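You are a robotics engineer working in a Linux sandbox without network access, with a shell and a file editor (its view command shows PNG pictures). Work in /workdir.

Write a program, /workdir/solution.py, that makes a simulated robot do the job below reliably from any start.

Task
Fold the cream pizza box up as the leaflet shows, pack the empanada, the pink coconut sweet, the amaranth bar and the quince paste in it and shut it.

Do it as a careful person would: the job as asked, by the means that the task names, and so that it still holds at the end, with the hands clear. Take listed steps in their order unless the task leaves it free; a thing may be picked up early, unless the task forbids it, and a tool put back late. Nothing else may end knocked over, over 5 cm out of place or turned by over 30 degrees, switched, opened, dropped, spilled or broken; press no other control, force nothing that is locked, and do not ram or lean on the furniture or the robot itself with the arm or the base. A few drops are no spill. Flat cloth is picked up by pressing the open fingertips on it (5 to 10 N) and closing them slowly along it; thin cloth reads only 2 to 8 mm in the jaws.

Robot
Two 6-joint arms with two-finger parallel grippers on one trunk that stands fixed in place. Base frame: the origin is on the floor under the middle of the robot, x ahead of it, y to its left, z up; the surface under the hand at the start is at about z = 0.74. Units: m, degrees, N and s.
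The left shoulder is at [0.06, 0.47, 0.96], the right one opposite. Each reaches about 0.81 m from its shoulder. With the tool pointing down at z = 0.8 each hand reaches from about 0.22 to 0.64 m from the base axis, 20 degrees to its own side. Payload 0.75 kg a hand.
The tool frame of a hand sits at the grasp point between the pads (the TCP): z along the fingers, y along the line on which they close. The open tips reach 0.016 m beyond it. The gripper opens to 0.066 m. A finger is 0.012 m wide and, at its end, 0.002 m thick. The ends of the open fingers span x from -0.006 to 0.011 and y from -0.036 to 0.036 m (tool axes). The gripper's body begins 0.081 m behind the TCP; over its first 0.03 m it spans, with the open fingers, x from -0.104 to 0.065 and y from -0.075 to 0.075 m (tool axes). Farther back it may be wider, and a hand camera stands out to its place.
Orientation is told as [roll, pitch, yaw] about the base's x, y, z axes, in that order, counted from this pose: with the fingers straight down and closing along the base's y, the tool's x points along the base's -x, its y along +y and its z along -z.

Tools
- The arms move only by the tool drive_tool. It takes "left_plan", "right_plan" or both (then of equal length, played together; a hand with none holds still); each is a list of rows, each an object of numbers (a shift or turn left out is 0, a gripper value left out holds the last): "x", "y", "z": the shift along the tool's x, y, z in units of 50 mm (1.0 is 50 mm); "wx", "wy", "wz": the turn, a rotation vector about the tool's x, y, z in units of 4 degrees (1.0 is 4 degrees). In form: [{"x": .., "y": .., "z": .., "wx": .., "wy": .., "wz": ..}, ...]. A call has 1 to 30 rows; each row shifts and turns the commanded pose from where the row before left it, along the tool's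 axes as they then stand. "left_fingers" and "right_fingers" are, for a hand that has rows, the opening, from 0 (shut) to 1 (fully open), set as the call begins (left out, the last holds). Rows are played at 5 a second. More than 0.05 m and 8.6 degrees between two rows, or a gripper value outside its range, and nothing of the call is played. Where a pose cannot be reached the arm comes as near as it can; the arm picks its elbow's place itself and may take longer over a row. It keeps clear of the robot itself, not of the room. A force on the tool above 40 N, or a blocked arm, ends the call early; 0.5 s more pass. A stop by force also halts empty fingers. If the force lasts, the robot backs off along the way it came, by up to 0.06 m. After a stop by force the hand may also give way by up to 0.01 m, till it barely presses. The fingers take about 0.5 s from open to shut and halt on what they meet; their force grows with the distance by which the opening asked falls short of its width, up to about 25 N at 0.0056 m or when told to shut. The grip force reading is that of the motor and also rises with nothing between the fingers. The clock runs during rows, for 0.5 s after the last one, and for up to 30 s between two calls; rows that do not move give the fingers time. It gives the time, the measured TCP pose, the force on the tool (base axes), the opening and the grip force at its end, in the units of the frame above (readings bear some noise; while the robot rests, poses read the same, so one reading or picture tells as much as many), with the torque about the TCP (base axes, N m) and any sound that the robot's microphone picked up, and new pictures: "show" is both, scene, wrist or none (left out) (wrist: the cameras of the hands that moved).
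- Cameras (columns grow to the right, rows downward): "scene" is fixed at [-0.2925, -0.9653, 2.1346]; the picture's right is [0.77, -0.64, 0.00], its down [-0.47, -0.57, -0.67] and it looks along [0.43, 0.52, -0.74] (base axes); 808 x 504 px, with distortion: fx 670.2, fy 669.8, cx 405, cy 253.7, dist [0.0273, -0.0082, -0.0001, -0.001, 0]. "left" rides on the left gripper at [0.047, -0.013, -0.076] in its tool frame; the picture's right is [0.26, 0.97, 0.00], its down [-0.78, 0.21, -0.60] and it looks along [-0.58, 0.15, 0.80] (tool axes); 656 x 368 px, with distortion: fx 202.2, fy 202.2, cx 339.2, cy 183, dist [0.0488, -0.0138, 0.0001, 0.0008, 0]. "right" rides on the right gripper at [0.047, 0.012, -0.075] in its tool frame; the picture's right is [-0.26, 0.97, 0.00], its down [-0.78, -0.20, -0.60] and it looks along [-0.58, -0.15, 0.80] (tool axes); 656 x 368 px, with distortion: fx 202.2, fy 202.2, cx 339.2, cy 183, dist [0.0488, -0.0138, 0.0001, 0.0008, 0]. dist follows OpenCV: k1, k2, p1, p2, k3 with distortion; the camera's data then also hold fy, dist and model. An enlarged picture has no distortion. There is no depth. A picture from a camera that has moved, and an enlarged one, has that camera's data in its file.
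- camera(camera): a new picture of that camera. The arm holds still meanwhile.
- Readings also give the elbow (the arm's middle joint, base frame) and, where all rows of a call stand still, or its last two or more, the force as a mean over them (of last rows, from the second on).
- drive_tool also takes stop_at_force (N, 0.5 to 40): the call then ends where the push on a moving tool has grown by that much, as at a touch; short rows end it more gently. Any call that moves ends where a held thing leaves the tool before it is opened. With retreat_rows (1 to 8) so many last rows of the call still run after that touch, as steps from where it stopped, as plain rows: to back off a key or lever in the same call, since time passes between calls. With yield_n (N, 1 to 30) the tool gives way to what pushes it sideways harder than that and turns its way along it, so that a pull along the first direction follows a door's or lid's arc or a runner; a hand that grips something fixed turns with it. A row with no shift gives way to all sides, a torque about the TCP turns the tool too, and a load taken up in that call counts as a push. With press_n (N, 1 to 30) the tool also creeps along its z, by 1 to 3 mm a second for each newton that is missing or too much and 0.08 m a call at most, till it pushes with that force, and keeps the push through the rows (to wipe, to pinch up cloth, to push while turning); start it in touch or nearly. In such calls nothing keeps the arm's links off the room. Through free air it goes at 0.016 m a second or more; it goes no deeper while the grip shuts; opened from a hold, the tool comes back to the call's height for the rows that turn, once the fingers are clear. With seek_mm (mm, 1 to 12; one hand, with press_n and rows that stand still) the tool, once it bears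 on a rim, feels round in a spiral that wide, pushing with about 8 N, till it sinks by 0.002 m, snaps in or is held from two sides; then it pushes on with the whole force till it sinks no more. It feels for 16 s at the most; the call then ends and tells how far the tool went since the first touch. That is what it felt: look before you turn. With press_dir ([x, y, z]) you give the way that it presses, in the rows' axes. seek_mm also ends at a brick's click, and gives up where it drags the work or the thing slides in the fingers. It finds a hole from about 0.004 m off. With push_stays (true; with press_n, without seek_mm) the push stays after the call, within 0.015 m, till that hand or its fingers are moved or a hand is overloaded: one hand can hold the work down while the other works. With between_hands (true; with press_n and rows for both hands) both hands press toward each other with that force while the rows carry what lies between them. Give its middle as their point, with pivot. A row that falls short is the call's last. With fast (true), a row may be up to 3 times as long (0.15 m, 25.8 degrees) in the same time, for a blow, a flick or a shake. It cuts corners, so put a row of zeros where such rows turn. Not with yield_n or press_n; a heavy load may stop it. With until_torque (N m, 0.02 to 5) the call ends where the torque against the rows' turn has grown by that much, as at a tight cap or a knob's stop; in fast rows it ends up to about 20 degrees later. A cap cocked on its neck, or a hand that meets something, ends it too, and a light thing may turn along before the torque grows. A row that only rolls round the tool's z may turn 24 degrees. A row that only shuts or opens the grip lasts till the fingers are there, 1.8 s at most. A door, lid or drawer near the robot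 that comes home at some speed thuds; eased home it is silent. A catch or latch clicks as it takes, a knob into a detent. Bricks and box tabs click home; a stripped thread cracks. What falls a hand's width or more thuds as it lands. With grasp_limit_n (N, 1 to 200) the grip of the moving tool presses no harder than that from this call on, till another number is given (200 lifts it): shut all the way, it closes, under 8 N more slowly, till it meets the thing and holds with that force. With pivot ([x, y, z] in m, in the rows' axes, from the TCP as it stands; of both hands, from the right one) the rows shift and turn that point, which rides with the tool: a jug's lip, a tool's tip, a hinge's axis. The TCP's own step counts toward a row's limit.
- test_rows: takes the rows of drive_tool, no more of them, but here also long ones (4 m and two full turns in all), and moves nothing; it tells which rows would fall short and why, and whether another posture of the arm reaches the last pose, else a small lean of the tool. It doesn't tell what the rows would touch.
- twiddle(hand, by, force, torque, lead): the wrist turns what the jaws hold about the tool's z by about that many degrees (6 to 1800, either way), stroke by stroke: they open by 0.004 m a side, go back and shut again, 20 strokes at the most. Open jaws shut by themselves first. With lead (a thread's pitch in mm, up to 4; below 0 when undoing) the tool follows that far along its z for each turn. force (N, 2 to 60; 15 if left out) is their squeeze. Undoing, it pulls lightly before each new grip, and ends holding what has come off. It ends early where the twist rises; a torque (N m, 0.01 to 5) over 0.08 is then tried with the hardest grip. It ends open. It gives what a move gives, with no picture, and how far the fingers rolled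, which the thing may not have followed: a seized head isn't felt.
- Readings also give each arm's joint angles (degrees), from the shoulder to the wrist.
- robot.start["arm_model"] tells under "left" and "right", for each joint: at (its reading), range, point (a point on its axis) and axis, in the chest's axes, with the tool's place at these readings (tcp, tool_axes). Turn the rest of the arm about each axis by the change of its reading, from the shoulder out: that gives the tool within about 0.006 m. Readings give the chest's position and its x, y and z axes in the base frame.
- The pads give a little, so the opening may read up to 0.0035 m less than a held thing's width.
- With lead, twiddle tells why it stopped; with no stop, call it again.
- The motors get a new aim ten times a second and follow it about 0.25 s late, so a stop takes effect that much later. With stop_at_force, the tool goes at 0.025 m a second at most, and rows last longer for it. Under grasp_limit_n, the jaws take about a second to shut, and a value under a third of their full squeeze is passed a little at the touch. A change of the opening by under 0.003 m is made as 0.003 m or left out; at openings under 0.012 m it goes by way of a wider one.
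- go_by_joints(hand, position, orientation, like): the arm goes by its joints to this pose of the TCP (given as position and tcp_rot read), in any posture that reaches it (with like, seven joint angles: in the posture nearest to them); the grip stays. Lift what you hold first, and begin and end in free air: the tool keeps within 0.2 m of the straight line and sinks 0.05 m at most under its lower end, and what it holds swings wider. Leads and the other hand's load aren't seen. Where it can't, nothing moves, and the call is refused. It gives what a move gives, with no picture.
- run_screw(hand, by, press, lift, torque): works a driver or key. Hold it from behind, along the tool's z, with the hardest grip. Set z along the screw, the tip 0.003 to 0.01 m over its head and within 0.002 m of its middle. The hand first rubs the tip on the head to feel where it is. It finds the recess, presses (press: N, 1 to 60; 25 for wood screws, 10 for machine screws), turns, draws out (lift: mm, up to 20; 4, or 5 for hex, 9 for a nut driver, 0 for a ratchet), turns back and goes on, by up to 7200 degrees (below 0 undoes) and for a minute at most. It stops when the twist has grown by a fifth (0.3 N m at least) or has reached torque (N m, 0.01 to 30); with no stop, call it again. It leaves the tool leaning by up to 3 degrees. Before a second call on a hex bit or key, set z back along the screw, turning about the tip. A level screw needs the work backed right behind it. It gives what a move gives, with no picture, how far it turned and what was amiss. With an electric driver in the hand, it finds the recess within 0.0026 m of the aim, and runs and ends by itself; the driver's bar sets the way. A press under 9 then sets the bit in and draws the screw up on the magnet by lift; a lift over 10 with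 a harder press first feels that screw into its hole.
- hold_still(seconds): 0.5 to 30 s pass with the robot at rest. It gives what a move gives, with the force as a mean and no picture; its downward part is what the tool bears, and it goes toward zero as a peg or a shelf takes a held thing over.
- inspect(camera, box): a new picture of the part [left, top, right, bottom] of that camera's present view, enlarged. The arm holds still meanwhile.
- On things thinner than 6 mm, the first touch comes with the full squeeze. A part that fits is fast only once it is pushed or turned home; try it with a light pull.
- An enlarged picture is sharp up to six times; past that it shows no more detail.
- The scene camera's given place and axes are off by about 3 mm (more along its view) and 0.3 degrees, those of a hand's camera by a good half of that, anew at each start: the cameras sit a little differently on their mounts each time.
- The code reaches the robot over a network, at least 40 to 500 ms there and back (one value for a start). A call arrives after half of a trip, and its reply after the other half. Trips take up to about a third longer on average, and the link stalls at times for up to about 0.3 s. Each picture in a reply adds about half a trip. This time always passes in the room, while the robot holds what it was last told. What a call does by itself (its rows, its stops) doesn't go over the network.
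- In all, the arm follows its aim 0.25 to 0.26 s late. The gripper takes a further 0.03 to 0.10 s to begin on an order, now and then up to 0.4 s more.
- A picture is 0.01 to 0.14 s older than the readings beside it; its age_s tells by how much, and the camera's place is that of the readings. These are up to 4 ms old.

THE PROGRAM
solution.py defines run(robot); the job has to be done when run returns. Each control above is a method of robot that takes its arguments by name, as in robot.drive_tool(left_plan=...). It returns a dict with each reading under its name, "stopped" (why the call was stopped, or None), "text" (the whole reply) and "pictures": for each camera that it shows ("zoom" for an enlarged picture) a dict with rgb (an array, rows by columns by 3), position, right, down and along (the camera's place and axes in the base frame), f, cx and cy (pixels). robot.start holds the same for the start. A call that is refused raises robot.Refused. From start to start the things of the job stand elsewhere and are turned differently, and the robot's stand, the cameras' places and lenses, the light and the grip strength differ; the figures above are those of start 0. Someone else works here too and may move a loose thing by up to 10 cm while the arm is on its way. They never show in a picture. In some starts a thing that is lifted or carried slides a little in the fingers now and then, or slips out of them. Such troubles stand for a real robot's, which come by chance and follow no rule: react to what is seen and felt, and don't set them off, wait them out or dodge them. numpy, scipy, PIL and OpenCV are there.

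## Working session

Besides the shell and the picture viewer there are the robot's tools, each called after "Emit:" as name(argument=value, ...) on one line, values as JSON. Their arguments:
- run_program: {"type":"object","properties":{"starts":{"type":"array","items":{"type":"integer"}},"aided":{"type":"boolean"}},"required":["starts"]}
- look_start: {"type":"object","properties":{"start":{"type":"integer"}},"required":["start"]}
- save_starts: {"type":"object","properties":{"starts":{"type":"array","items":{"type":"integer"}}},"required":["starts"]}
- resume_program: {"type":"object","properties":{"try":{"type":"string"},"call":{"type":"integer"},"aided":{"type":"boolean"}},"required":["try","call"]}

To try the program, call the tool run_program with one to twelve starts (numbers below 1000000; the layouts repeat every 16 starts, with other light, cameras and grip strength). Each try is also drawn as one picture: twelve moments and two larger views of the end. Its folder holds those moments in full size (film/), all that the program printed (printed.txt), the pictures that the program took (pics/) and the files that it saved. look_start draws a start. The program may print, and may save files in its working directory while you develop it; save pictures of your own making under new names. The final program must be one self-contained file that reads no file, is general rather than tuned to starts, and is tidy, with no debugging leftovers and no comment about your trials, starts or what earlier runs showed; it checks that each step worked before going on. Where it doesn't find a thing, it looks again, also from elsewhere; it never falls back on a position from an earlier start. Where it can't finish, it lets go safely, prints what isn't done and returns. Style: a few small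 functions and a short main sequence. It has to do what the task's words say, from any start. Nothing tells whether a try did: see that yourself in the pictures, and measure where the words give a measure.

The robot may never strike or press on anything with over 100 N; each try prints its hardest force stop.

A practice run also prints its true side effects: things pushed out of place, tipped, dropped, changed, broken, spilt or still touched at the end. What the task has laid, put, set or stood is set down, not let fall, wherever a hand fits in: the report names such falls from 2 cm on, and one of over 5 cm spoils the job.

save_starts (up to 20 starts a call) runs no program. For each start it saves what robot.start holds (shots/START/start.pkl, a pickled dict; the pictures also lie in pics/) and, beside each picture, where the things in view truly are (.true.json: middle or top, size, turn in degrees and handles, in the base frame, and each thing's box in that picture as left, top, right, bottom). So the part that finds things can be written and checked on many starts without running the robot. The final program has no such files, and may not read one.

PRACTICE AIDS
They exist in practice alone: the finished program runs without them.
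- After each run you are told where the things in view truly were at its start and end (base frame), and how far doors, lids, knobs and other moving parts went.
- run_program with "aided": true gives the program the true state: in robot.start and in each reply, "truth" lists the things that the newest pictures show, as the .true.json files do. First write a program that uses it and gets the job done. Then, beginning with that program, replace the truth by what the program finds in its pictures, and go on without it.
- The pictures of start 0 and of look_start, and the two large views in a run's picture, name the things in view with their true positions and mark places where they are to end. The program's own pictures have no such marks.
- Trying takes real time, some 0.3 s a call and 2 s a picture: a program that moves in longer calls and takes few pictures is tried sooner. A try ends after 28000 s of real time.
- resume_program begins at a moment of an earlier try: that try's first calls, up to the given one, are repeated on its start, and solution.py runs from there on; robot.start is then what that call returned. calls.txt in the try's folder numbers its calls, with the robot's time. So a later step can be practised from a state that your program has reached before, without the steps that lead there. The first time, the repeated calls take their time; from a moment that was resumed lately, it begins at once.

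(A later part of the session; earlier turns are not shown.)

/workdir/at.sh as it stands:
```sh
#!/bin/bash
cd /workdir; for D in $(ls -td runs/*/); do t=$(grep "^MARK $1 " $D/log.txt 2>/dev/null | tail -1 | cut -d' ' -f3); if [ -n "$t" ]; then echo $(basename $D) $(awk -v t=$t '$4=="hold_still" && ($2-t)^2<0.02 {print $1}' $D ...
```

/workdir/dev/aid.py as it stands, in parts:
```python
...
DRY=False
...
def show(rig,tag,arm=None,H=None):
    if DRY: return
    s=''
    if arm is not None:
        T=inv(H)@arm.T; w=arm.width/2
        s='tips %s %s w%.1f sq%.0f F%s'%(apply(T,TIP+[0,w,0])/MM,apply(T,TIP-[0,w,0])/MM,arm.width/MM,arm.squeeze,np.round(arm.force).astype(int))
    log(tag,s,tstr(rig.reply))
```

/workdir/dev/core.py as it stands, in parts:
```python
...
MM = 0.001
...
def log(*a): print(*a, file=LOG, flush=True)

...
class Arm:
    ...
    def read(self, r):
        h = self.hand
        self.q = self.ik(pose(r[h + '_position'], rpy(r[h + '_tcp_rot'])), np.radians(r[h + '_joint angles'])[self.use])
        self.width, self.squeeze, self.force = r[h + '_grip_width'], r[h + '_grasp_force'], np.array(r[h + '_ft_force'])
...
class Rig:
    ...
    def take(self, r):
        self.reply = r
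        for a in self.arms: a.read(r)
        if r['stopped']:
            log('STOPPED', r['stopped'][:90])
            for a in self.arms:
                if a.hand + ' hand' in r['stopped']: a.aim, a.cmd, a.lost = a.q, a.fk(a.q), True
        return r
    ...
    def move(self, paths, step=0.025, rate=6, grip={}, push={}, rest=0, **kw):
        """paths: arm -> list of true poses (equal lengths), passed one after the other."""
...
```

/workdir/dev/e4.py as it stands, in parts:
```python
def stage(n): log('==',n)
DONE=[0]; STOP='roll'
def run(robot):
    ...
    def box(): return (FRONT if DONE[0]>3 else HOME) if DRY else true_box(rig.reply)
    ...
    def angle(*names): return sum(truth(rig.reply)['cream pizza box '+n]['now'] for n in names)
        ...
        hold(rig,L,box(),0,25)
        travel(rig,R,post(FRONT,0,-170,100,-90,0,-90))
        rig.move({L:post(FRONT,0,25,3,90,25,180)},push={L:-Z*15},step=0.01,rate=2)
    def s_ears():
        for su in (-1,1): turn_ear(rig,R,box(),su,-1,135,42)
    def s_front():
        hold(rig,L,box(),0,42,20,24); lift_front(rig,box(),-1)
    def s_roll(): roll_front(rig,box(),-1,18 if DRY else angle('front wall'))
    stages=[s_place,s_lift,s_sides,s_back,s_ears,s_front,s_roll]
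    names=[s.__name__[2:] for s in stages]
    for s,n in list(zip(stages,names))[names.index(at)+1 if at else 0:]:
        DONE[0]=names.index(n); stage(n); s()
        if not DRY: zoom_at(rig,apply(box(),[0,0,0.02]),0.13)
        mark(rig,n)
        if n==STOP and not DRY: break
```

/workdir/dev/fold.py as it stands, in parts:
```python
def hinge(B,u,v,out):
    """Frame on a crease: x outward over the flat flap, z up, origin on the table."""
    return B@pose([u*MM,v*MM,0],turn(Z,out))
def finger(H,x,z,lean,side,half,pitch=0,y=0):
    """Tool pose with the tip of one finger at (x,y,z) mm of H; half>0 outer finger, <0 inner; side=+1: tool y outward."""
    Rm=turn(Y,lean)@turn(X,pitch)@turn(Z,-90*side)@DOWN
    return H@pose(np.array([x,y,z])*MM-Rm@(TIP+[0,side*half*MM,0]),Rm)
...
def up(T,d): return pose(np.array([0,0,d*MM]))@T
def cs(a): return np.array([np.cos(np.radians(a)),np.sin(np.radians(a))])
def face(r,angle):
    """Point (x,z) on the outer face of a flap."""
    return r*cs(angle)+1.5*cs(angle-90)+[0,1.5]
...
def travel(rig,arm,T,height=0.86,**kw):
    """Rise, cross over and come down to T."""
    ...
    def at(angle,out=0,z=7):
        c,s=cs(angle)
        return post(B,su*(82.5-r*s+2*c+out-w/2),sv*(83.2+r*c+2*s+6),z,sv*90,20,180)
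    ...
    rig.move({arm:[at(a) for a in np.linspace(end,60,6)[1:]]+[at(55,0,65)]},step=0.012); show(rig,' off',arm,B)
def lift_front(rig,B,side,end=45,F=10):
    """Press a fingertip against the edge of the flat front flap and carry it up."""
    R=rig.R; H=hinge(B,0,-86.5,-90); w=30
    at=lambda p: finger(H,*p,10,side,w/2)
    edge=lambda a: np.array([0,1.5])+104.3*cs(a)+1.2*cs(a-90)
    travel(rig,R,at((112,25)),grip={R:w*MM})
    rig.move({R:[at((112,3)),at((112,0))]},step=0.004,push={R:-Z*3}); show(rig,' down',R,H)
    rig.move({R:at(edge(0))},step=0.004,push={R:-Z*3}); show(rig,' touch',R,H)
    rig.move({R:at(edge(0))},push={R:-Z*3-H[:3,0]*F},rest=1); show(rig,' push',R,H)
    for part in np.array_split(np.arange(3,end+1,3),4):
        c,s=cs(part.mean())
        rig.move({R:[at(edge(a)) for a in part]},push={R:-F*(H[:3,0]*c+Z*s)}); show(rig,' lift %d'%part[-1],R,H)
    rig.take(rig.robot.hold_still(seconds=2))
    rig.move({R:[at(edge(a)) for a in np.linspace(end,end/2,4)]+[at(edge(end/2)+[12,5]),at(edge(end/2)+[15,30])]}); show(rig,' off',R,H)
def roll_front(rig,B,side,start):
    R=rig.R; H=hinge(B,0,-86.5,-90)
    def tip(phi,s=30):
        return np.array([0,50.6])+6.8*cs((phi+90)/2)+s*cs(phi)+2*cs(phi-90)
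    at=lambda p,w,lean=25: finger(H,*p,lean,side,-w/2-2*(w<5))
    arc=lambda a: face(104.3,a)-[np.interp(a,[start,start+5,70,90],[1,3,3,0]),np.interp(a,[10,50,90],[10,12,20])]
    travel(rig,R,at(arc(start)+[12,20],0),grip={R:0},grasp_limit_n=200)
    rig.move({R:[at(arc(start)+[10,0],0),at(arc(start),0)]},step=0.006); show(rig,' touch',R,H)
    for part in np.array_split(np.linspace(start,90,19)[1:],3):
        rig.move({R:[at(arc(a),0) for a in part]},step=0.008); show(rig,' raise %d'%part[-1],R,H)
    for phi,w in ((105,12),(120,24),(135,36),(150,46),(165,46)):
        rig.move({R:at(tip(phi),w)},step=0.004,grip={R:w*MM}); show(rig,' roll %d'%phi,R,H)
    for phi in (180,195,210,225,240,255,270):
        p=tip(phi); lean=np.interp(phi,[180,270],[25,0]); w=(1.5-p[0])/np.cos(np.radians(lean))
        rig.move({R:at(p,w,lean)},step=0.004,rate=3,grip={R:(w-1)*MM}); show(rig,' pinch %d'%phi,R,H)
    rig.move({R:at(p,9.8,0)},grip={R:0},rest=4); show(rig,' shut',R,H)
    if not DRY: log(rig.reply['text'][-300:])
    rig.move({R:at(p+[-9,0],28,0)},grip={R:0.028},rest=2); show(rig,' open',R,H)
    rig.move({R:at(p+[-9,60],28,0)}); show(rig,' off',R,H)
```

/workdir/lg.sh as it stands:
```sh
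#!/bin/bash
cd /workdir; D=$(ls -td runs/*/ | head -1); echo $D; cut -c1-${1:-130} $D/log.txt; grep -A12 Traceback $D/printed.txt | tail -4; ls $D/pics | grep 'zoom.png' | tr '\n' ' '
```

Emit:
resume_program(try="024_start1", call=107, aided=true)

```text
start 1: the program ran to its end; ended at 299 s after 40 calls; force stops 1, the hardest at 40 N; side effects: sweet box is still touched; picture: runs/025_start1/film.png
truly, at the start (base frame, m): cream pizza box middle [0.428, 0.063, 0.741], turned 1.0 degrees; empanada middle [0.444, -0.359, 0.759], turned -163.0 degrees; cream pizza box inside top [0.428, 0.065, 0.743], turned 1.0 degrees; pink coconut sweet middle [0.413, -0.279, 0.759], turned 107.0 degrees; amaranth bar middle [0.512, -0.249, 0.758], turned -167.0 degrees; quince paste middle [0.542, -0.328, 0.758], turned -159.0 degrees; cream pizza box left side middle [0.322, 0.062, 0.741], turned to 0.0 degrees (shut 90.0, open 0.0); sweets board middle [0.478, -0.303, 0.744], turned 107.0 degrees; cream pizza box left front ear middle [0.323, -0.05, 0.741], turned to -0.0 degrees (shut 90.0, open 0.0); cream pizza box front wall middle [0.429, -0.048, 0.741], turned to -0.0 degrees (shut 90.0, open 0.0); cream pizza box wall top middle [0.429, -0.076, 0.741], turned to -0.0 degrees (shut 90.0, open 0.0); cream pizza box left back ear middle [0.321, 0.173, 0.741], turned to 0.0 degrees (shut 90.0, open 0.0); cream pizza box back wall middle [0.427, 0.175, 0.741], turned to -0.0 degrees (shut 90.0, open 0.0); cream pizza box inner wall middle [0.43, -0.103, 0.741], turned to 0.0 degrees (shut 90.0, open 0.0); cream pizza box right side middle [0.534, 0.065, 0.741], turned to 0.0 degrees (shut 90.0, open 0.0); cream pizza box right front ear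 middle [0.535, -0.048, 0.741], turned to -0.0 degrees (shut 90.0, open 0.0)
truly, at the end (base frame, m): cream pizza box middle [0.405, 0.059, 0.741], turned 1.0 degrees; empanada middle [0.444, -0.359, 0.759], turned -163.0 degrees; cream pizza box inside top [0.405, 0.061, 0.743], turned 1.0 degrees; pink coconut sweet middle [0.413, -0.279, 0.759], turned 107.0 degrees; amaranth bar middle [0.512, -0.249, 0.758], turned -167.0 degrees; quince paste middle [0.542, -0.328, 0.758], turned -159.0 degrees; cream pizza box back wall middle [0.404, 0.17, 0.741], turned to -0.0 degrees (shut 90.0, open 0.0); cream pizza box right back ear middle [0.467, 0.15, 0.773], turned to 75.7 degrees (shut 90.0, open 0.0); cream pizza box left back ear middle [0.341, 0.149, 0.772], turned to 73.5 degrees (shut 90.0, open 0.0); cream pizza box right front ear middle [0.467, -0.03, 0.773], turned to 78.1 degrees (shut 90.0, open 0.0); cream pizza box left front ear middle [0.346, -0.031, 0.773], turned to 78.4 degrees (shut 90.0, open 0.0); cream pizza box right side middle [0.494, 0.06, 0.765], turned to 73.1 degrees (shut 90.0, open 0.0); cream pizza box left side middle [0.317, 0.058, 0.765], turned to 74.6 degrees (shut 90.0, open 0.0); cream pizza box front wall middle [0.406, -0.052, 0.742], turned to 0.0 degrees (shut 90.0, open 0.0); cream pizza box wall top middle [0.406, -0.08, 0.742], turned to 0.1 degrees (shut 90.0, open 0.0); cream pizza box inner wall middle [0.407, -0.108, 0.742], turned to -0.0 degrees (shut 90.0, open 0.0)
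truly, parts that move: cream pizza box left side turns from 90 (shut) to 0 (open) degrees: 0 at the start, 0 to 81.2 on the way, 74.6 at the end; cream pizza box left front ear turns from 90 (shut) to 0 (open) degrees: -0 at the start, -0.9 to 136.5 on the way, 78.4 at the end; cream pizza box front wall turns from 90 (shut) to 0 (open) degrees: -0 at the start, -0 to 0.4 on the way, 0 at the end; cream pizza box wall top turns from 90 (shut) to 0 (open) degrees: -0 at the start, -0 to 0.1 on the way, 0.1 at the end; cream pizza box left back ear turns from 90 (shut) to 0 (open) degrees: 0 at the start, -1.3 to 128.4 on the way, 73.5 at the end; cream pizza box back wall turns from 90 (shut) to 0 (open) degrees: -0 at the start, -0 to -0 on the way, -0 at the end; cream pizza box inner wall turns from 90 (shut) to 0 (open) degrees: 0 at the start, 0 to 0 on the way, -0 at the end; cream pizza box right side turns from 90 (shut) to 0 (open) degrees: 0 at the start, 0 to 80.8 on the way, 73.1 at the end
```

```bash
cd /workdir && ./lg.sh 140
```

```text
runs/025_start1/
== front
 down tips [81.6  1.9  8.3] [111.2   1.8   3. ] w30.0 sq0 F[-1  0  4] box(405,59,741|1 t0) 
 touch tips [72.5  2.2  9.9] [102.    2.2   4.4] w30.0 sq0 F[ -9 -10   3] box(405,59,741|1 t0) 
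 push tips [53.1 -7.1 14.1] [82.5 -6.6  7.9] w30.0 sq0 F[-6 -7  4] box(405,59,741|1 t0) 
 lift 12 tips [ 55.4 -12.   23.3] [ 84.9 -11.5  17.6] w30.0 sq0 F[ 4  3 -6] box(405,59,741|1 t0) 
 lift 24 tips [ 52.  -16.   39.1] [ 81.5 -15.6  33.6] w30.0 sq0 F[-1 -2 -7] box(405,59,741|1 t0) 
 lift 36 tips [ 45.1 -17.   54.3] [ 74.7 -16.5  49.1] w30.0 sq0 F[ 0 -1 -8] box(405,59,741|1 t0) 
 lift 45 tips [ 34.4 -12.2  69.1] [ 63.9 -11.9  63.6] w30.0 sq0 F[-6 -6 -2] box(405,59,741|1 t0) 
 off tips [82.7 -0.5 73.7] [112.3  -0.6  68.6] w30.0 sq0 F[-1  0 -8] box(405,59,741|1 t0) 
MARK front 265.3 box(405,59,741|1 t0) SL75 SR73 FL78 FR78 BL74 BR76 FW0 WT0 IW0 BW0 
== roll
STOPPED stopped in row 6 (right hand): the force on the tool passed its limit at 40 N (the reading
 touch tips [114.4   2.2   3.4] [114.4   2.2   3.4] w0.0 sq0 F[0 2 0] box(405,59,741|1 t0) 
 raise 30 tips [90.9  3.5 46.8] [90.9  3.5 46.8] w0.0 sq0 F[-1 -1 -8] box(405,59,741|1 t0) 
 raise 60 tips [53.2  3.1 84.1] [53.2  3.1 84.1] w0.0 sq0 F[-9 -8  2] box(405,59,742|1 t0) 
 raise 90 tips [ 4.2  3.1 91.9] [ 4.2  3.1 91.9] w0.0 sq0 F[ -9 -10   0] box(405,59,742|1 t0) 
 roll 105 tips [-6.   2.3 93.8] [ 4.9  2.4 88.7] w12.0 sq0 F[-10 -11   1] box(405,59,742|1 t0) 
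 roll 120 tips [-14.8   3.5  91.9] [ 6.8  3.6 81.6] w24.0 sq0 F[ -9 -10   2] box(405,59,742|1 t0) 
 roll 135 tips [-22.5   3.   87.7] [10.1  3.2 72.4] w36.0 sq0 F[ -7 -10   3] box(405,59,742|1 t0) 
 roll 150 tips [-28.7   3.5  82.2] [12.8  3.5 62.4] w46.0 sq0 F[-7 -9  2] box(405,59,742|1 t0) 
 roll 165 tips [-32.6   3.2  74.5] [ 9.   3.6 54.8] w46.0 sq0 F[ -9 -10   2] box(405,59,742|1 t0) 
 pinch 180 tips [-34.    3.6  65.1] [ 1.3  3.7 48.4] w39.0 sq0 F[ -8 -10   2] box(405,59,742|1 t0) 
 pinch 195 tips [-34.5   4.7  56.9] [ 1.9  4.8 42.8] w39.0 sq0 F[-10 -12   2] box(405,59,742|1 t0) 
 pinch 210 tips [-31.6   4.3  48.6] [ 1.8  4.3 38.3] w35.0 sq0 F[-10 -13   2] box(405,59,742|1 t0) 
 pinch 225 tips [-28.1   4.1  41.1] [ 1.1  4.2 34.3] w30.0 sq0 F[ -9 -14   1] box(405,59,741|1 t0) 
 pinch 240 tips [-22.4   4.6  35.1] [ 1.3  4.7 31.4] w24.0 sq0 F[-11 -15   4] box(405,59,741|1 t0) 
 pinch 255 tips [-16.5   4.8  30.8] [ 0.5  4.8 29.5] w17.0 sq0 F[-11 -16   2] box(405,59,741|1 t0) 
 pinch 270 tips [-9.2  4.7 29.2] [ 0.8  4.7 29.2] w10.0 sq0 F[-11 -16   2] box(405,59,741|1 t0) 
 shut tips [-5.1  4.7 29.4] [-5.1  4.7 29.4] w0.0 sq17 F[-10 -16   1] box(405,59,741|1 t0) 
ight_joint angles: [54.1, 55.7, 0.0, 53.2, -4.4, 67.8, 53.0]
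right_elbow: [0.225, -0.242, 1.0801]
right joints allow a turn about the tool's z of: [120.0, -220.0]
chest position: [-0.0, 0.0001, 0.96]
chest axes: [[1.0, 0.0, 0.0], [0.0, 1.0, 0.0], [0.0, 0.0, 1.0]]
stops so far: 1, the hardest at 40 N
 open tips [-19.3   3.9  29.2] [ 8.7  3.9 29. ] w28.0 sq0 F[-3 -3  2] box(405,59,741|1 t0) 
 off tips [-19.2   2.9  89.4] [ 8.8  2.9 89.2] w28.0 sq0 F[ 1 -1 -7] box(405,59,741|1 t0) 
MARK roll 299.3 box(405,59,741|1 t0) SL75 SR73 FL78 FR78 BL74 BR76 FW0 WT0 IW0 BW0 
157_zoom.png 182_zoom.png 
```

```bash
cd /workdir && python3 - <<'E'
s=open('dev/fold.py').read()
s=s.replace("step=0.004,push={R:-Z*3}); show(rig,' down',R,H)","step=0.004); rig.move({R:at((112,0))},push={R:-Z*10}); show(rig,' down',R,H)")
s=s.replace("step=0.004,push={R:-Z*3}); show(rig,' touch',R,H)","step=0.004,push={R:-Z*10-H[:3,0]*3}); show(rig,' touch',R,H)")
s=s.replace("push={R:-Z*3-H[:3,0]*F}","push={R:-Z*10-H[:3,0]*F}")
s=s.replace("        rig.move({R:[at(edge(a)) for a in part]},push","        rig.move({R:[at(edge(a)) for a in part]},push")
s=s.replace("log(rig.reply['text'][-300:])","log([l for l in rig.reply['text'].split('\\n') if not l.startswith(('left','right','chest'))])")
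open('dev/fold.py','w').write(s)
s=open('dev/e4.py').read()
s=s.replace("lift_front(rig,box(),-1)","lift_front(rig,box(),-1)\n        assert DRY or angle('front wall')>6")
open('dev/e4.py','w').write(s)
E
./mk.sh core.py aid.py cal.py fold.py e4.py
```

```text
13:01:54
```

Emit:
resume_program(try="024_start1", call=107, aided=true)

```text
start 1: the program crashed; ended at 265 s after 16 calls; force stops 0; side effects: sweet box is still touched; picture: runs/026_start1/film.png
truly, at the start (base frame, m): cream pizza box middle [0.428, 0.063, 0.741], turned 1.0 degrees; empanada middle [0.444, -0.359, 0.759], turned -163.0 degrees; cream pizza box inside top [0.428, 0.065, 0.743], turned 1.0 degrees; pink coconut sweet middle [0.413, -0.279, 0.759], turned 107.0 degrees; amaranth bar middle [0.512, -0.249, 0.758], turned -167.0 degrees; quince paste middle [0.542, -0.328, 0.758], turned -159.0 degrees; cream pizza box left side middle [0.322, 0.062, 0.741], turned to 0.0 degrees (shut 90.0, open 0.0); sweets board middle [0.478, -0.303, 0.744], turned 107.0 degrees; cream pizza box left front ear middle [0.323, -0.05, 0.741], turned to -0.0 degrees (shut 90.0, open 0.0); cream pizza box front wall middle [0.429, -0.048, 0.741], turned to -0.0 degrees (shut 90.0, open 0.0); cream pizza box wall top middle [0.429, -0.076, 0.741], turned to -0.0 degrees (shut 90.0, open 0.0); cream pizza box left back ear middle [0.321, 0.173, 0.741], turned to 0.0 degrees (shut 90.0, open 0.0); cream pizza box back wall middle [0.427, 0.175, 0.741], turned to -0.0 degrees (shut 90.0, open 0.0); cream pizza box inner wall middle [0.43, -0.103, 0.741], turned to 0.0 degrees (shut 90.0, open 0.0); cream pizza box right side middle [0.534, 0.065, 0.741], turned to 0.0 degrees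 (shut 90.0, open 0.0); cream pizza box right front ear middle [0.535, -0.048, 0.741], turned to -0.0 degrees (shut 90.0, open 0.0)
truly, at the end (base frame, m): cream pizza box middle [0.404, 0.06, 0.741], turned 0.0 degrees; empanada middle [0.444, -0.359, 0.759], turned -163.0 degrees; cream pizza box inside top [0.404, 0.062, 0.743], turned 0.0 degrees; pink coconut sweet middle [0.413, -0.279, 0.759], turned 107.0 degrees; amaranth bar middle [0.512, -0.249, 0.758], turned -167.0 degrees; quince paste middle [0.542, -0.328, 0.758], turned -159.0 degrees; cream pizza box back wall middle [0.404, 0.171, 0.742], turned to 0.0 degrees (shut 90.0, open 0.0); cream pizza box left back ear middle [0.342, 0.151, 0.772], turned to 73.5 degrees (shut 90.0, open 0.0); cream pizza box right back ear middle [0.467, 0.15, 0.773], turned to 75.7 degrees (shut 90.0, open 0.0); cream pizza box inner wall middle [0.405, -0.107, 0.742], turned to -0.4 degrees (shut 90.0, open 0.0); cream pizza box wall top middle [0.405, -0.079, 0.742], turned to -0.5 degrees (shut 90.0, open 0.0); cream pizza box left side middle [0.316, 0.06, 0.765], turned to 74.6 degrees (shut 90.0, open 0.0); cream pizza box right side middle [0.493, 0.06, 0.765], turned to 73.1 degrees (shut 90.0, open 0.0); cream pizza box front wall middle [0.405, -0.051, 0.742], turned to 0.5 degrees (shut 90.0, open 0.0); cream pizza box right front ear middle [0.466, -0.029, 0.773], turned to 78.1 degrees (shut 90.0, open 0.0); cream pizza box left front ear middle [0.344, -0.029, 0.773], turned to 78.4 degrees (shut 90.0, open 0.0)
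truly, parts that move: cream pizza box left side turns from 90 (shut) to 0 (open) degrees: 0 at the start, 0 to 74.7 on the way, 74.6 at the end; cream pizza box left front ear turns from 90 (shut) to 0 (open) degrees: -0 at the start, -0 to 78.5 on the way, 78.4 at the end; cream pizza box front wall turns from 90 (shut) to 0 (open) degrees: -0 at the start, -0 to 8.3 on the way, 0.5 at the end; cream pizza box wall top turns from 90 (shut) to 0 (open) degrees: -0 at the start, -0.5 to 12 on the way, -0.5 at the end; cream pizza box left back ear turns from 90 (shut) to 0 (open) degrees: 0 at the start, 0 to 73.6 on the way, 73.5 at the end; cream pizza box back wall turns from 90 (shut) to 0 (open) degrees: -0 at the start, -0 to -0 on the way, 0 at the end; cream pizza box inner wall turns from 90 (shut) to 0 (open) degrees: 0 at the start, -0.4 to 11.3 on the way, -0.4 at the end; cream pizza box right side turns from 90 (shut) to 0 (open) degrees: 0 at the start, 0 to 73.1 on the way, 73.1 at the end
Traceback (most recent call last):
  File "solution.py", line 367, in run
    DONE[0]=names.index(n); stage(n); s()
                                      ~^^
  File "solution.py", line 362, in s_front
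    assert DRY or angle('front wall')>6
           ^^^^^^^^^^^^^^^^^^^^^^^^^^^^
AssertionError
```

```bash
cd /workdir && ./lg.sh 140
```

```text
runs/026_start1/
== front
 down tips [83.  -1.7  6.1] [112.7  -1.8   0.8] w30.2 sq1 F[-1 -1 15] box(405,59,741|1 t0) 
 touch tips [76.9 -1.2  6.2] [107.9  -1.3   0.8] w31.4 sq4 F[-10 -16  13] box(405,59,741|1 t0) 
 push tips [70.8 -1.4  6.7] [103.7  -1.2   0.8] w33.4 sq7 F[ -6 -21  14] box(405,59,741|1 t0) 
 lift 12 tips [70.9 -2.1 18.6] [102.7  -2.   13.1] w32.2 sq5 F[  5 -11  -7] box(405,60,741|1 t0) FW3 WT4 IW3 
 lift 24 tips [64.7 -3.5 40.6] [96.  -3.3 35.1] w31.8 sq4 F[  4 -11  -5] box(404,60,741|0 t0) FW8 WT12 IW11 
 lift 36 tips [ 44.6 -16.9  54.1] [ 74.1 -16.4  48.8] w30.0 sq0 F[-1  0 -8] box(404,60,741|0 t0) FW0 WT0 IW0 
 lift 45 tips [ 34.  -13.3  69. ] [ 63.5 -13.1  63.6] w30.0 sq0 F[-6 -6 -3] box(404,60,741|0 t0) 
 off tips [82.1 -0.1 74.2] [111.7  -0.1  69.1] w30.0 sq0 F[ 0  0 -6] box(404,60,741|0 t0) 
  File "solution.py", line 362, in s_front
    assert DRY or angle('front wall')>6
           ^^^^^^^^^^^^^^^^^^^^^^^^^^^^
AssertionErrorls: cannot access 'runs/026_start1//pics': No such file or directory
```

```bash
cd /workdir && python3 - <<'E'
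s=open('dev/fold.py').read()
a=s.index('def lift_front'); b=s.index('def roll_front')
s=s[:a]+'''def chain(wall,top,inner,length=48.4):
    return np.array([0,1.5])+49.1*cs(wall)+6.8*cs(wall+top)+length*cs(wall+top+inner)+1.5*cs(wall+top+inner-90)
def lift_front(rig,B,side,end=60,F=19):
    """Press a fingertip against the edge of the flat front flap and curl it up."""
    R=rig.R; H=hinge(B,0,-86.5,-90); w=30
    at=lambda p: finger(H,*p,10,side,w/2)
    edge=lambda a: chain(0.1*a,0.45*a,0.45*a)
    travel(rig,R,at((112,25)),grip={R:w*MM})
    rig.move({R:[at((112,3)),at((112,0))]},step=0.004); rig.move({R:at((112,0))},push={R:-Z*10}); show(rig,' down',R,H)
    rig.move({R:at(edge(0))},step=0.004,push={R:-Z*10-H[:3,0]*5}); show(rig,' touch',R,H)
    rig.move({R:at(edge(0))},push={R:-Z*10-H[:3,0]*F},rest=1); show(rig,' push',R,H)
    for part in np.array_split(np.arange(4,end+1,4),5):
        rig.move({R:[at(edge(a)) for a in part]},push={R:-F*H[:3,0]-Z*part.mean()/8}); show(rig,' lift %d'%part[-1],R,H)
    rig.take(rig.robot.hold_still(seconds=2))
    rig.move({R:[at(edge(end)+[3,0]),at(edge(end/2)+[12,5]),at(edge(end/2)+[15,30])]},step=0.008); show(rig,' off',R,H)
'''+s[b:]
s=s.replace("arc=lambda a: face(104.3,a)-[np.interp(a,[start,start+5,70,90],[1,3,3,0]),np.interp(a,[10,50,90],[10,12,20])]","""def arc(a):
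        curl=np.interp(a,[start[0],40,90],[start[1],start[1]+8,start[1]+8])
        p=chain(a,curl,curl)
        return p-[0,min(np.interp(a,[10,50,90],[12,12,18]),p[1]-2)]""")
s=s.replace("arc(start)","arc(start[0])").replace("np.linspace(start,90,19)","np.linspace(start[0],90,19)")
open('dev/fold.py','w').write(s)
s=open('dev/e4.py').read()
s=s.replace("angle('front wall')>6","angle('front wall','wall top','inner wall')>7").replace("18 if DRY else angle('front wall')","(0,9) if DRY else (angle('front wall'),angle('wall top','inner wall')/2)")
s=s.replace("STOP='roll'","STOP='front'")
open('dev/e4.py','w').write(s)
E
./mk.sh core.py aid.py cal.py fold.py e4.py
```

```text
13:03:41
```

Emit:
resume_program(try="024_start1", call=107, aided=true)

```text
start 1: the program ran to its end; ended at 268 s after 19 calls; force stops 0; side effects: sweet box is still touched; picture: runs/027_start1/film.png
truly, at the start (base frame, m): cream pizza box middle [0.428, 0.063, 0.741], turned 1.0 degrees; empanada middle [0.444, -0.359, 0.759], turned -163.0 degrees; cream pizza box inside top [0.428, 0.065, 0.743], turned 1.0 degrees; pink coconut sweet middle [0.413, -0.279, 0.759], turned 107.0 degrees; amaranth bar middle [0.512, -0.249, 0.758], turned -167.0 degrees; quince paste middle [0.542, -0.328, 0.758], turned -159.0 degrees; cream pizza box left side middle [0.322, 0.062, 0.741], turned to 0.0 degrees (shut 90.0, open 0.0); sweets board middle [0.478, -0.303, 0.744], turned 107.0 degrees; cream pizza box left front ear middle [0.323, -0.05, 0.741], turned to -0.0 degrees (shut 90.0, open 0.0); cream pizza box front wall middle [0.429, -0.048, 0.741], turned to -0.0 degrees (shut 90.0, open 0.0); cream pizza box wall top middle [0.429, -0.076, 0.741],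 turned to -0.0 degrees (shut 90.0, open 0.0); cream pizza box left back ear middle [0.321, 0.173, 0.741], turned to 0.0 degrees (shut 90.0, open 0.0); cream pizza box back wall middle [0.427, 0.175, 0.741], turned to -0.0 degrees (shut 90.0, open 0.0); cream pizza box inner wall middle [0.43, -0.103, 0.741], turned to 0.0 degrees (shut 90.0, open 0.0); cream pizza box right side middle [0.534, 0.065, 0.741], turned to 0.0 degrees (shut 90.0, open 0.0); cream pizza box right front ear middle [0.535, -0.048, 0.741], turned to -0.0 degrees (shut 90.0, open 0.0)
truly, at the end (base frame, m): cream pizza box middle [0.405, 0.071, 0.741], turned -2.0 degrees; empanada middle [0.444, -0.359, 0.759], turned -163.0 degrees; cream pizza box inside top [0.405, 0.073, 0.743], turned -2.0 degrees; pink coconut sweet middle [0.413, -0.279, 0.759], turned 107.0 degrees; amaranth bar middle [0.512, -0.249, 0.758], turned -167.0 degrees; quince paste middle [0.542, -0.328, 0.758], turned -159.0 degrees; cream pizza box back wall middle [0.409, 0.183, 0.741], turned to 0.0 degrees (shut 90.0, open 0.0); cream pizza box inner wall middle [0.401, -0.093, 0.751], turned to 23.6 degrees (shut 90.0, open 0.0); cream pizza box right back ear middle [0.471, 0.16, 0.773], turned to 75.5 degrees (shut 90.0, open 0.0); cream pizza box left back ear middle [0.345, 0.164, 0.772], turned to 73.3 degrees (shut 90.0, open 0.0); cream pizza box wall top middle [0.401, -0.068, 0.742], turned to -0.5 degrees (shut 90.0, open 0.0); cream pizza box right side middle [0.494, 0.069, 0.765], turned to 73.1 degrees (shut 90.0, open 0.0); cream pizza box left side middle [0.317, 0.074, 0.765], turned to 74.6 degrees (shut 90.0, open 0.0); cream pizza box front wall middle [0.402, -0.04, 0.742], turned to 0.1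 degrees (shut 90.0, open 0.0); cream pizza box right front ear middle [0.464, -0.02, 0.773], turned to 77.9 degrees (shut 90.0, open 0.0); cream pizza box left front ear middle [0.343, -0.016, 0.773], turned to 78.2 degrees (shut 90.0, open 0.0)
truly, parts that move: cream pizza box left side turns from 90 (shut) to 0 (open) degrees: 0 at the start, 0 to 74.7 on the way, 74.6 at the end; cream pizza box left front ear turns from 90 (shut) to 0 (open) degrees: -0 at the start, -0 to 78.5 on the way, 78.2 at the end; cream pizza box front wall turns from 90 (shut) to 0 (open) degrees: -0 at the start, -0 to 2.1 on the way, 0.1 at the end; cream pizza box wall top turns from 90 (shut) to 0 (open) degrees: -0 at the start, -0.6 to 14.9 on the way, -0.5 at the end; cream pizza box left back ear turns from 90 (shut) to 0 (open) degrees: 0 at the start, 0 to 73.6 on the way, 73.3 at the end; cream pizza box back wall turns from 90 (shut) to 0 (open) degrees: -0 at the start, -0 to -0 on the way, 0 at the end; cream pizza box inner wall turns from 90 (shut) to 0 (open) degrees: 0 at the start, -0.7 to 52.1 on the way, 23.6 at the end; cream pizza box right side turns from 90 (shut) to 0 (open) degrees: 0 at the start, 0 to 73.1 on the way, 73.1 at the end
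```

```bash
cd /workdir && ./lg.sh 140
```

```text
runs/027_start1/
== front
 down tips [83.1 -1.7  6.4] [112.8  -1.8   1.1] w30.2 sq0 F[-2 -2 15] box(405,59,741|1 t0) 
 touch tips [73.2 -1.6  6.2] [104.3  -1.7   0.8] w31.6 sq4 F[-12 -18  11] box(405,59,741|1 t0) 
 push tips [59.3 -3.7  8. ] [93.  -3.1  1.3] w34.4 sq9 F[ -2 -23  10] box(406,70,741|0 t0) 
 lift 12 tips [58.  -8.4 10.4] [91.  -8.   4.1] w33.6 sq8 F[  4 -16  -9] box(405,72,741|-1 t0) FW2 
 lift 24 tips [55.2 -8.7 25. ] [88.1 -8.3 18.4] w33.6 sq7 F[  4 -16  -5] box(405,72,741|-2 t0) FW0 WT10 IW10 
 lift 36 tips [48.2 -8.5 39.3] [80.7 -8.  32.6] w33.2 sq7 F[  2 -16   0] box(405,72,741|-2 t0) WT15 IW24 
 lift 48 tips [ 32.1 -12.7  53.4] [ 62.6 -11.8  46.5] w31.2 sq2 F[ 0 -8 -2] box(405,72,741|-2 t0) WT13 IW52 
 lift 60 tips [ 11.1 -23.5  66.4] [ 40.3 -22.4  59.1] w30.2 sq0 F[ -8 -12   1] box(405,72,741|-2 t0) WT0 IW24 
 off tips [85.8 -1.  61.3] [115.6  -1.1  56.1] w30.2 sq0 F[ 1  1 -6] box(405,72,741|-2 t0) 
MARK front 268.0 box(405,72,741|-2 t0) SL75 SR73 FL78 FR78 BL73 BR76 FW0 WT0 IW24 BW0 LID0 
160_zoom.png 
```

```bash
cd /workdir && python3 - <<'E'
s=open('dev/fold.py').read()
a=s.index('def roll_front')
s=s[:a]+'''def raise_front(rig,B,side):
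    """Slide the outer finger under the curled edge and stand the front wall up against the ears."""
    R=rig.R; H=hinge(B,0,-86.5,-90)
    at=lambda p: finger(H,*p,30,side,33)
    arc=lambda a: face(np.interp(a,[30,75],[64,42]),a)
    travel(rig,R,at((116,25)),grip={R:0.066})
    rig.move({R:[at((114,2)),at((90,2)),at((64,3))]},step=0.006); show(rig,' under',R,H)
    for part in np.array_split(np.arange(8,99,6),4):
        rig.move({R:[at(arc(a)) for a in part]},step=0.008); show(rig,' raise %d'%part[-1],R,H)
    rig.take(rig.robot.hold_still(seconds=6)); show(rig,' held',R,H)
    rig.move({R:[at(arc(a)) for a in (85,70,55)]+[at((55,35)),at((85,60)),at((115,110))]},step=0.012); show(rig,' off',R,H)
def roll_front(rig,B,side,start):
    R=rig.R; H=hinge(B,0,-86.5,-90)
    def tip(phi,s=30):
        return np.array([0,50.6])+6.8*cs((phi+90)/2)+s*cs(phi)+2*cs(phi-90)
    at=lambda p,w,lean=25: finger(H,*p,lean,side,-w/2)
    wall,top,inner=start
    first=chain(wall,top,inner,30)
    travel(rig,R,at(first+[30,25],10),grip={R:0.01},grasp_limit_n=200,height=0.87)
    rig.move({R:at(first+[14,-2],10)},step=0.008); show(rig,' touch',R,H)
    for part in np.array_split(np.linspace(wall,88,9)[1:],2):
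        rig.move({R:[at(chain(a,top,inner,30),10) for a in part]},step=0.008); show(rig,' raise %d'%part[-1],R,H)
    for phi,w in ((125,20),(138,32),(150,44),(165,46)):
        rig.move({R:at(tip(phi),w)},step=0.004,grip={R:w*MM}); show(rig,' roll %d'%phi,R,H)
    for phi in (180,195,210,225,240,255,270):
        p=tip(phi); lean=np.interp(phi,[180,270],[25,0]); w=(1.5-p[0])/np.cos(np.radians(lean))
        rig.move({R:at(p,w,lean)},step=0.004,rate=3,grip={R:(w-1)*MM}); show(rig,' pinch %d'%phi,R,H)
    rig.move({R:at(p,9.8,0)},grip={R:0},rest=4); show(rig,' shut',R,H)
    if not DRY: log([l for l in rig.reply['text'].split('\\n') if not l.startswith(('left','right','chest'))])
    rig.move({R:at(p+[-9,0],28,0)},grip={R:0.028},rest=2); show(rig,' open',R,H)
    rig.move({R:at(p+[-9,60],28,0)}); show(rig,' off',R,H)
'''
open('dev/fold.py','w').write(s)
s=open('dev/e4.py').read()
s=s.replace("    def s_roll","    def s_raise(): raise_front(rig,box(),-1)\n    def s_roll").replace("s_front,s_roll","s_front,s_raise,s_roll")
s=s.replace("(0,9) if DRY else (angle('front wall'),angle('wall top','inner wall')/2)","(48,0,25) if DRY else (angle('front wall'),angle('wall top'),angle('inner wall'))")
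s=s.replace("STOP='front'","STOP='roll'")
open('dev/e4.py','w').write(s)
E
./mk.sh core.py aid.py cal.py fold.py e4.py; python3 dry.py; ./at.sh front
```

```text
13:05:43
place      
lift       
sides      l platf=14 sweep:269<s_sides:364
back       
ears       
front      
raise      
roll       apart=29 roll_front:333<s_roll:377
027_start1 126
```

Emit:
resume_program(try="027_start1", call=126, aided=true)

```text
start 1: the program ran to its end; ended at 318 s after 32 calls; force stops 0; side effects: sweet box is still touched; sweet box inner is still touched; picture: runs/028_start1/film.png
truly, at the start (base frame, m): cream pizza box middle [0.428, 0.063, 0.741], turned 1.0 degrees; empanada middle [0.444, -0.359, 0.759], turned -163.0 degrees; cream pizza box inside top [0.428, 0.065, 0.743], turned 1.0 degrees; pink coconut sweet middle [0.413, -0.279, 0.759], turned 107.0 degrees; amaranth bar middle [0.512, -0.249, 0.758], turned -167.0 degrees; quince paste middle [0.542, -0.328, 0.758], turned -159.0 degrees; cream pizza box left side middle [0.322, 0.062, 0.741], turned to 0.0 degrees (shut 90.0, open 0.0); sweets board middle [0.478, -0.303, 0.744], turned 107.0 degrees; cream pizza box left front ear middle [0.323, -0.05, 0.741], turned to -0.0 degrees (shut 90.0, open 0.0); cream pizza box front wall middle [0.429, -0.048, 0.741], turned to -0.0 degrees (shut 90.0, open 0.0); cream pizza box wall top middle [0.429, -0.076, 0.741], turned to -0.0 degrees (shut 90.0, open 0.0); cream pizza box left back ear middle [0.321, 0.173, 0.741], turned to 0.0 degrees (shut 90.0, open 0.0); cream pizza box back wall middle [0.427, 0.175, 0.741], turned to -0.0 degrees (shut 90.0, open 0.0); cream pizza box inner wall middle [0.43, -0.103, 0.741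], turned to 0.0 degrees (shut 90.0, open 0.0); cream pizza box right side middle [0.534, 0.065, 0.741], turned to 0.0 degrees (shut 90.0, open 0.0); cream pizza box right front ear middle [0.535, -0.048, 0.741], turned to -0.0 degrees (shut 90.0, open 0.0)
truly, at the end (base frame, m): cream pizza box middle [0.406, 0.07, 0.741], turned -2.0 degrees; empanada middle [0.444, -0.359, 0.759], turned -163.0 degrees; cream pizza box inside top [0.406, 0.072, 0.743], turned -2.0 degrees; pink coconut sweet middle [0.413, -0.279, 0.759], turned 107.0 degrees; amaranth bar middle [0.512, -0.249, 0.758], turned -167.0 degrees; cream pizza box inner wall middle [0.404, 0.0, 0.812], turned to 37.0 degrees (shut 90.0, open 0.0); cream pizza box wall top middle [0.403, -0.019, 0.794], turned to 18.1 degrees (shut 90.0, open 0.0); cream pizza box back wall middle [0.409, 0.181, 0.741], turned to 0.0 degrees (shut 90.0, open 0.0); cream pizza box front wall middle [0.403, -0.018, 0.766], turned to 85.9 degrees (shut 90.0, open 0.0); cream pizza box right back ear middle [0.478, 0.158, 0.776], turned to 75.5 degrees (shut 90.0, open 0.0); cream pizza box left back ear middle [0.34, 0.163, 0.775], turned to 73.3 degrees (shut 90.0, open 0.0); cream pizza box right front ear middle [0.471, -0.012, 0.777], turned to 96.3 degrees (shut 90.0, open 0.0); cream pizza box left front ear middle [0.338, -0.009, 0.776], turned to 95.3 degrees (shut 90.0, open 0.0); cream pizza box right side middle [0.499, 0.067, 0.763], turned to 62.0 degrees (shut 90.0, open 0.0); cream pizza box left side middle [0.314, 0.073, 0.764], turned to 64.4 degrees (shut 90.0, open 0.0); cream pizza box lid middle [0.412, 0.287, 0.742], turned to -0.0 degrees (shut 90.0, open 0.0)
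truly, parts that move: cream pizza box left side turns from 90 (shut) to 0 (open) degrees: 0 at the start, 0 to 74.7 on the way, 64.4 at the end; cream pizza box left front ear turns from 90 (shut) to 0 (open) degrees: -0 at the start, -0 to 160.5 on the way, 95.3 at the end; cream pizza box front wall turns from 90 (shut) to 0 (open) degrees: -0 at the start, -0 to 117.4 on the way, 85.9 at the end; cream pizza box wall top turns from 90 (shut) to 0 (open) degrees: -0 at the start, -0.6 to 38.3 on the way, 18.1 at the end; cream pizza box left back ear turns from 90 (shut) to 0 (open) degrees: 0 at the start, 0 to 73.6 on the way, 73.3 at the end; cream pizza box back wall turns from 90 (shut) to 0 (open) degrees: -0 at the start, -0 to -0 on the way, 0 at the end; cream pizza box inner wall turns from 90 (shut) to 0 (open) degrees: 0 at the start, -0.7 to 67.8 on the way, 37 at the end; cream pizza box right side turns from 90 (shut) to 0 (open) degrees: 0 at the start, 0 to 73.7 on the way, 62 at the end
```

```bash
cd /workdir && ./lg.sh 160
```

```text
runs/028_start1/
== raise
 under tips [10.5  0.4 34.5] [67.7  0.7  1.7] w66.0 sq0 F[ -8 -10   5] box(405,71,741|-2 t0) FW5 WT4 IW33 
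 raise 26 tips [ 4.8 -0.2 53.9] [62.3 -0.4 21.5] w66.0 sq0 F[  0  -1 -10] box(405,71,741|-2 t0) FW15 
 raise 50 tips [-14.6   3.4  72.4] [42.9  3.2 39.9] w66.0 sq0 F[-10 -13   2] box(406,71,741|-2 t0) FW44 IW25 
 raise 74 tips [-39.6   3.4  73.4] [17.8  3.4 40.8] w66.0 sq0 F[ -9 -15   3] box(406,71,741|-2 t0) FL83 FR83 FW70 WT1 
 raise 98 tips [-56.9   3.8  75.7] [ 0.5  3.5 43.1] w66.0 sq0 F[-12 -19   6] box(406,71,741|-2 t0) FL106 FR104 FW94 
 held tips [-57.9   3.8  75.6] [-0.5  3.5 43. ] w66.0 sq0 F[ -7 -14   5] box(406,71,741|-2 t0) SL72 SR71 FL111 FR109 
 off tips [ 58.1  -0.9 139. ] [115.3  -1.  106.2] w66.0 sq0 F[ 9  9 -4] box(406,71,741|-2 t0) FL78 FR78 FW54 
MARK raise 292.3 box(406,71,741|-2 t0) SL72 SR71 FL78 FR78 BL73 BR76 FW54 WT1 IW24 BW0 LID0 
== roll
 touch tips [54.5  0.2 73.7] [63.6  0.2 69.4] w10.0 sq0 F[-8 -8  3] box(406,70,741|-2 t0) 
 raise 70 tips [16.9  1.  82.8] [26.   1.  78.5] w10.0 sq0 F[ -9 -10   2] box(406,70,741|-2 t0) FL84 FR83 FW73 
 raise 88 tips [-6.9  0.6 83.8] [ 2.1  0.5 79.6] w10.0 sq0 F[-10 -14   2] box(406,70,741|-2 t0) FL89 FR89 FW89 IW26 
 roll 125 tips [-16.8   0.5  82.7] [ 1.1  0.5 74.3] w19.8 sq0 F[-11 -12   4] box(406,70,741|-2 t0) FL94 FR94 FW91 WT5 IW34 
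 roll 138 tips [-25.9   2.1  82.5] [ 2.8  2.2 68.8] w31.8 sq0 F[1 2 6] box(406,70,741|-2 t0) FL97 FR98 WT7 IW39 
 roll 150 tips [-30.6   0.5  78. ] [ 9.2  0.3 58.9] w44.2 sq1 F[3 3 6] box(406,70,741|-2 t0) FL100 FR100 FW93 WT9 IW46 
 roll 165 tips [-36.6   0.3  70.2] [ 6.   0.6 49.9] w47.2 sq0 F[ -8 -11   5] box(406,70,741|-2 t0) SR73 FL107 FR107 FW95 WT13 IW52 
 pinch 180 tips [-36.6   0.9  67.7] [-1.3  1.1 50.7] w39.2 sq0 F[-13 -18  14] box(406,70,741|-2 t0) IW55 
 pinch 195 tips [-42.4   0.9  65.3] [-6.2  0.9 50.3] w39.2 sq0 F[-11 -13  13] box(406,70,741|-2 t0) SL70 FL133 FR139 FW101 
 pinch 210 tips [-42.4   1.   61.3] [-8.5  0.9 49.7] w35.8 sq2 F[-10 -11  14] box(406,70,741|-2 t0) SR70 FL145 FR147 FW104 WT12 
 pinch 225 tips [-40.5   1.   57.1] [-10.7   1.   49.1] w30.8 sq2 F[-11 -11  17] box(406,70,741|-2 t0) SL66 SR66 FL150 FR149 FW106 IW61 
 pinch 240 tips [-36.8   0.9  53.7] [-11.9   0.9  48.7] w25.4 sq4 F[-12 -11  18] box(406,70,741|-2 t0) SL64 SR64 FL152 FR152 FW108 IW64 
 pinch 255 tips [-37.1   0.9  53.3] [-13.1   0.9  50.1] w24.2 sq15 F[-8 -9 17] box(406,70,741|-2 t0) IW67 
 pinch 270 tips [-28.6   1.7  54.4] [-14.9   1.7  53.4] w13.8 sq12 F[-10 -10  20] box(406,70,741|-2 t0) 
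 shut tips [-21.2   2.4  55. ] [-21.2   2.4  55. ] w0.0 sq15 F[-7 -7 21] box(406,70,741|-2 t0) SL60 SR60 FL150 FR150 FW111 WT16 IW48 
['time: 314.5']
 open tips [-30.7   3.2  47.4] [-1.9  3.4 46.1] w28.8 sq1 F[ 2  6 15] box(406,70,741|-2 t0) SL54 SR53 FL160 FR160 FW117 WT38 IW51 
 off tips [-17.7   0.9  78.2] [10.1  0.8 78.2] w27.8 sq0 F[ 1  1 -6] box(406,70,741|-2 t0) SL64 SR62 FL97 FR98 FW87 WT18 IW37 
MARK roll 318.4 box(406,70,741|-2 t0) SL64 SR62 FL95 FR96 BL73 BR76 FW86 WT18 IW37 BW0 LID0 
173_zoom.png 196_zoom.png 
```

```bash
cd /workdir && python3 - <<'E'
s=open('dev/fold.py').read()
a=s.index('def raise_front')
s=s[:a]+'''def roll_front(rig,B,side,start):
    R=rig.R; H=hinge(B,0,-86.5,-90)
    at=lambda p,w,lean=25: finger(H,*p,lean,side,-w/2)
    def tip(wall,curl,s=34):
        top=np.interp(curl,[25,90,180],[3,25,90])
        if wall+curl<90: return chain(wall,top,curl-top)-[0,48.4-s]
        return chain(wall,top,curl-top,s)
    first=tip(0,start); first[1]=max(first[1],3)
    travel(rig,R,at(first+[12,25],0),grip={R:0},grasp_limit_n=200)
    rig.move({R:[at(first+[10,0],0),at(first,0)]},step=0.008); show(rig,' touch',R,H)
    for wall,curl,w in ((0,50,0),(3,75,0),(10,90,0),(25,95,0),(40,98,10),(55,100,22),(70,100,34),(82,100,46)):
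        rig.move({R:at(tip(wall,curl),w)},step=0.005,grip={R:w*MM}); show(rig,' roll %d %d'%(wall,curl),R,H)
    for curl in (105,120,135,150,165,180):
        p=tip(88,curl); lean=np.interp(curl,[100,180],[22,0]); w=(3-p[0])/np.cos(np.radians(lean))
        rig.move({R:at(p,w,lean)},step=0.004,rate=3,grip={R:(w-1)*MM}); show(rig,' pinch %d'%curl,R,H)
    rig.move({R:at(p,9.8,0)},grip={R:0},rest=4); show(rig,' shut',R,H)
    if not DRY: log([l for l in rig.reply['text'].split('\\n') if not l.startswith(('left','right','chest'))])
    rig.move({R:at(p+[-9,0],28,0)},grip={R:0.028},rest=2); show(rig,' open',R,H)
    rig.move({R:at(p+[-9,60],28,0)}); show(rig,' off',R,H)
'''
open('dev/fold.py','w').write(s)
s=open('dev/e4.py').read()
s=s.replace("    def s_raise(): raise_front(rig,box(),-1)\n","").replace("s_front,s_raise,s_roll","s_front,s_roll")
s=s.replace("(48,0,25) if DRY else (angle('front wall'),angle('wall top'),angle('inner wall'))","24 if DRY else angle('wall top','inner wall')")
open('dev/e4.py','w').write(s)
E
./mk.sh core.py aid.py cal.py fold.py e4.py; python3 dry.py
```

```text
13:09:43
place      
lift       
sides      l platf=14 sweep:269<s_sides:352
back       
ears       
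front      
roll       
```

Emit:
resume_program(try="027_start1", call=126, aided=true)

```text
start 1: the program ran to its end; ended at 297 s after 22 calls; force stops 0; side effects: sweet box is still touched; picture: runs/029_start1/film.png
truly, at the start (base frame, m): cream pizza box middle [0.428, 0.063, 0.741], turned 1.0 degrees; empanada middle [0.444, -0.359, 0.759], turned -163.0 degrees; cream pizza box inside top [0.428, 0.065, 0.743], turned 1.0 degrees; pink coconut sweet middle [0.413, -0.279, 0.759], turned 107.0 degrees; amaranth bar middle [0.512, -0.249, 0.758], turned -167.0 degrees; quince paste middle [0.542, -0.328, 0.758], turned -159.0 degrees; cream pizza box left side middle [0.322, 0.062, 0.741], turned to 0.0 degrees (shut 90.0, open 0.0); sweets board middle [0.478, -0.303, 0.744], turned 107.0 degrees; cream pizza box left front ear middle [0.323, -0.05, 0.741], turned to -0.0 degrees (shut 90.0, open 0.0); cream pizza box front wall middle [0.429, -0.048, 0.741], turned to -0.0 degrees (shut 90.0, open 0.0); cream pizza box wall top middle [0.429, -0.076, 0.741], turned to -0.0 degrees (shut 90.0, open 0.0); cream pizza box left back ear middle [0.321, 0.173, 0.741], turned to 0.0 degrees (shut 90.0, open 0.0); cream pizza box back wall middle [0.427, 0.175, 0.741], turned to -0.0 degrees (shut 90.0, open 0.0); cream pizza box inner wall middle [0.43, -0.103, 0.741], turned to 0.0 degrees (shut 90.0, open 0.0); cream pizza box right side middle [0.534, 0.065, 0.741], turned to 0.0 degrees (shut 90.0, open 0.0); cream pizza box right front ear middle [0.535, -0.048, 0.741], turned to -0.0 degrees (shut 90.0, open 0.0)
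truly, at the end (base frame, m): cream pizza box middle [0.406, 0.07, 0.741], turned -2.0 degrees; empanada middle [0.444, -0.359, 0.759], turned -163.0 degrees; cream pizza box inside top [0.406, 0.072, 0.743], turned -2.0 degrees; pink coconut sweet middle [0.413, -0.279, 0.759], turned 107.0 degrees; amaranth bar middle [0.512, -0.249, 0.758], turned -167.0 degrees; cream pizza box back wall middle [0.409, 0.182, 0.741], turned to 0.0 degrees (shut 90.0, open 0.0); cream pizza box right back ear middle [0.471, 0.159, 0.773], turned to 75.5 degrees (shut 90.0, open 0.0); cream pizza box left back ear middle [0.346, 0.163, 0.772], turned to 73.3 degrees (shut 90.0, open 0.0); cream pizza box right front ear middle [0.464, -0.021, 0.773], turned to 78.1 degrees (shut 90.0, open 0.0); cream pizza box left front ear middle [0.343, -0.017, 0.773], turned to 78.5 degrees (shut 90.0, open 0.0); cream pizza box inner wall middle [0.401, -0.078, 0.773], turned to 66.7 degrees (shut 90.0, open 0.0); cream pizza box front wall middle [0.403, -0.041, 0.745], turned to 8.5 degrees (shut 90.0, open 0.0); cream pizza box right side middle [0.494, 0.068, 0.765], turned to 73.2 degrees (shut 90.0, open 0.0); cream pizza box left side middle [0.318, 0.073, 0.765], turned to 74.6 degrees (shut 90.0, open 0.0); cream pizza box wall top middle [0.402, -0.068, 0.749], turned to -0.1 degrees (shut 90.0, open 0.0); cream pizza box lid middle [0.412, 0.288, 0.741], turned to -0.0 degrees (shut 90.0, open 0.0)
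truly, parts that move: cream pizza box left side turns from 90 (shut) to 0 (open) degrees: 0 at the start, 0 to 74.6 on the way, 74.6 at the end; cream pizza box left front ear turns from 90 (shut) to 0 (open) degrees: -0 at the start, -0 to 82.5 on the way, 78.5 at the end; cream pizza box front wall turns from 90 (shut) to 0 (open) degrees: -0 at the start, -0 to 23.4 on the way, 8.5 at the end; cream pizza box wall top turns from 90 (shut) to 0 (open) degrees: -0 at the start, -0.5 to 12.4 on the way, -0.1 at the end; cream pizza box left back ear turns from 90 (shut) to 0 (open) degrees: 0 at the start, 0 to 73.3 on the way, 73.3 at the end; cream pizza box back wall turns from 90 (shut) to 0 (open) degrees: -0 at the start, -0 to -0 on the way, 0 at the end; cream pizza box inner wall turns from 90 (shut) to 0 (open) degrees: 0 at the start, 0 to 131.2 on the way, 66.7 at the end; cream pizza box right side turns from 90 (shut) to 0 (open) degrees: 0 at the start, 0 to 73.2 on the way, 73.2 at the end
```

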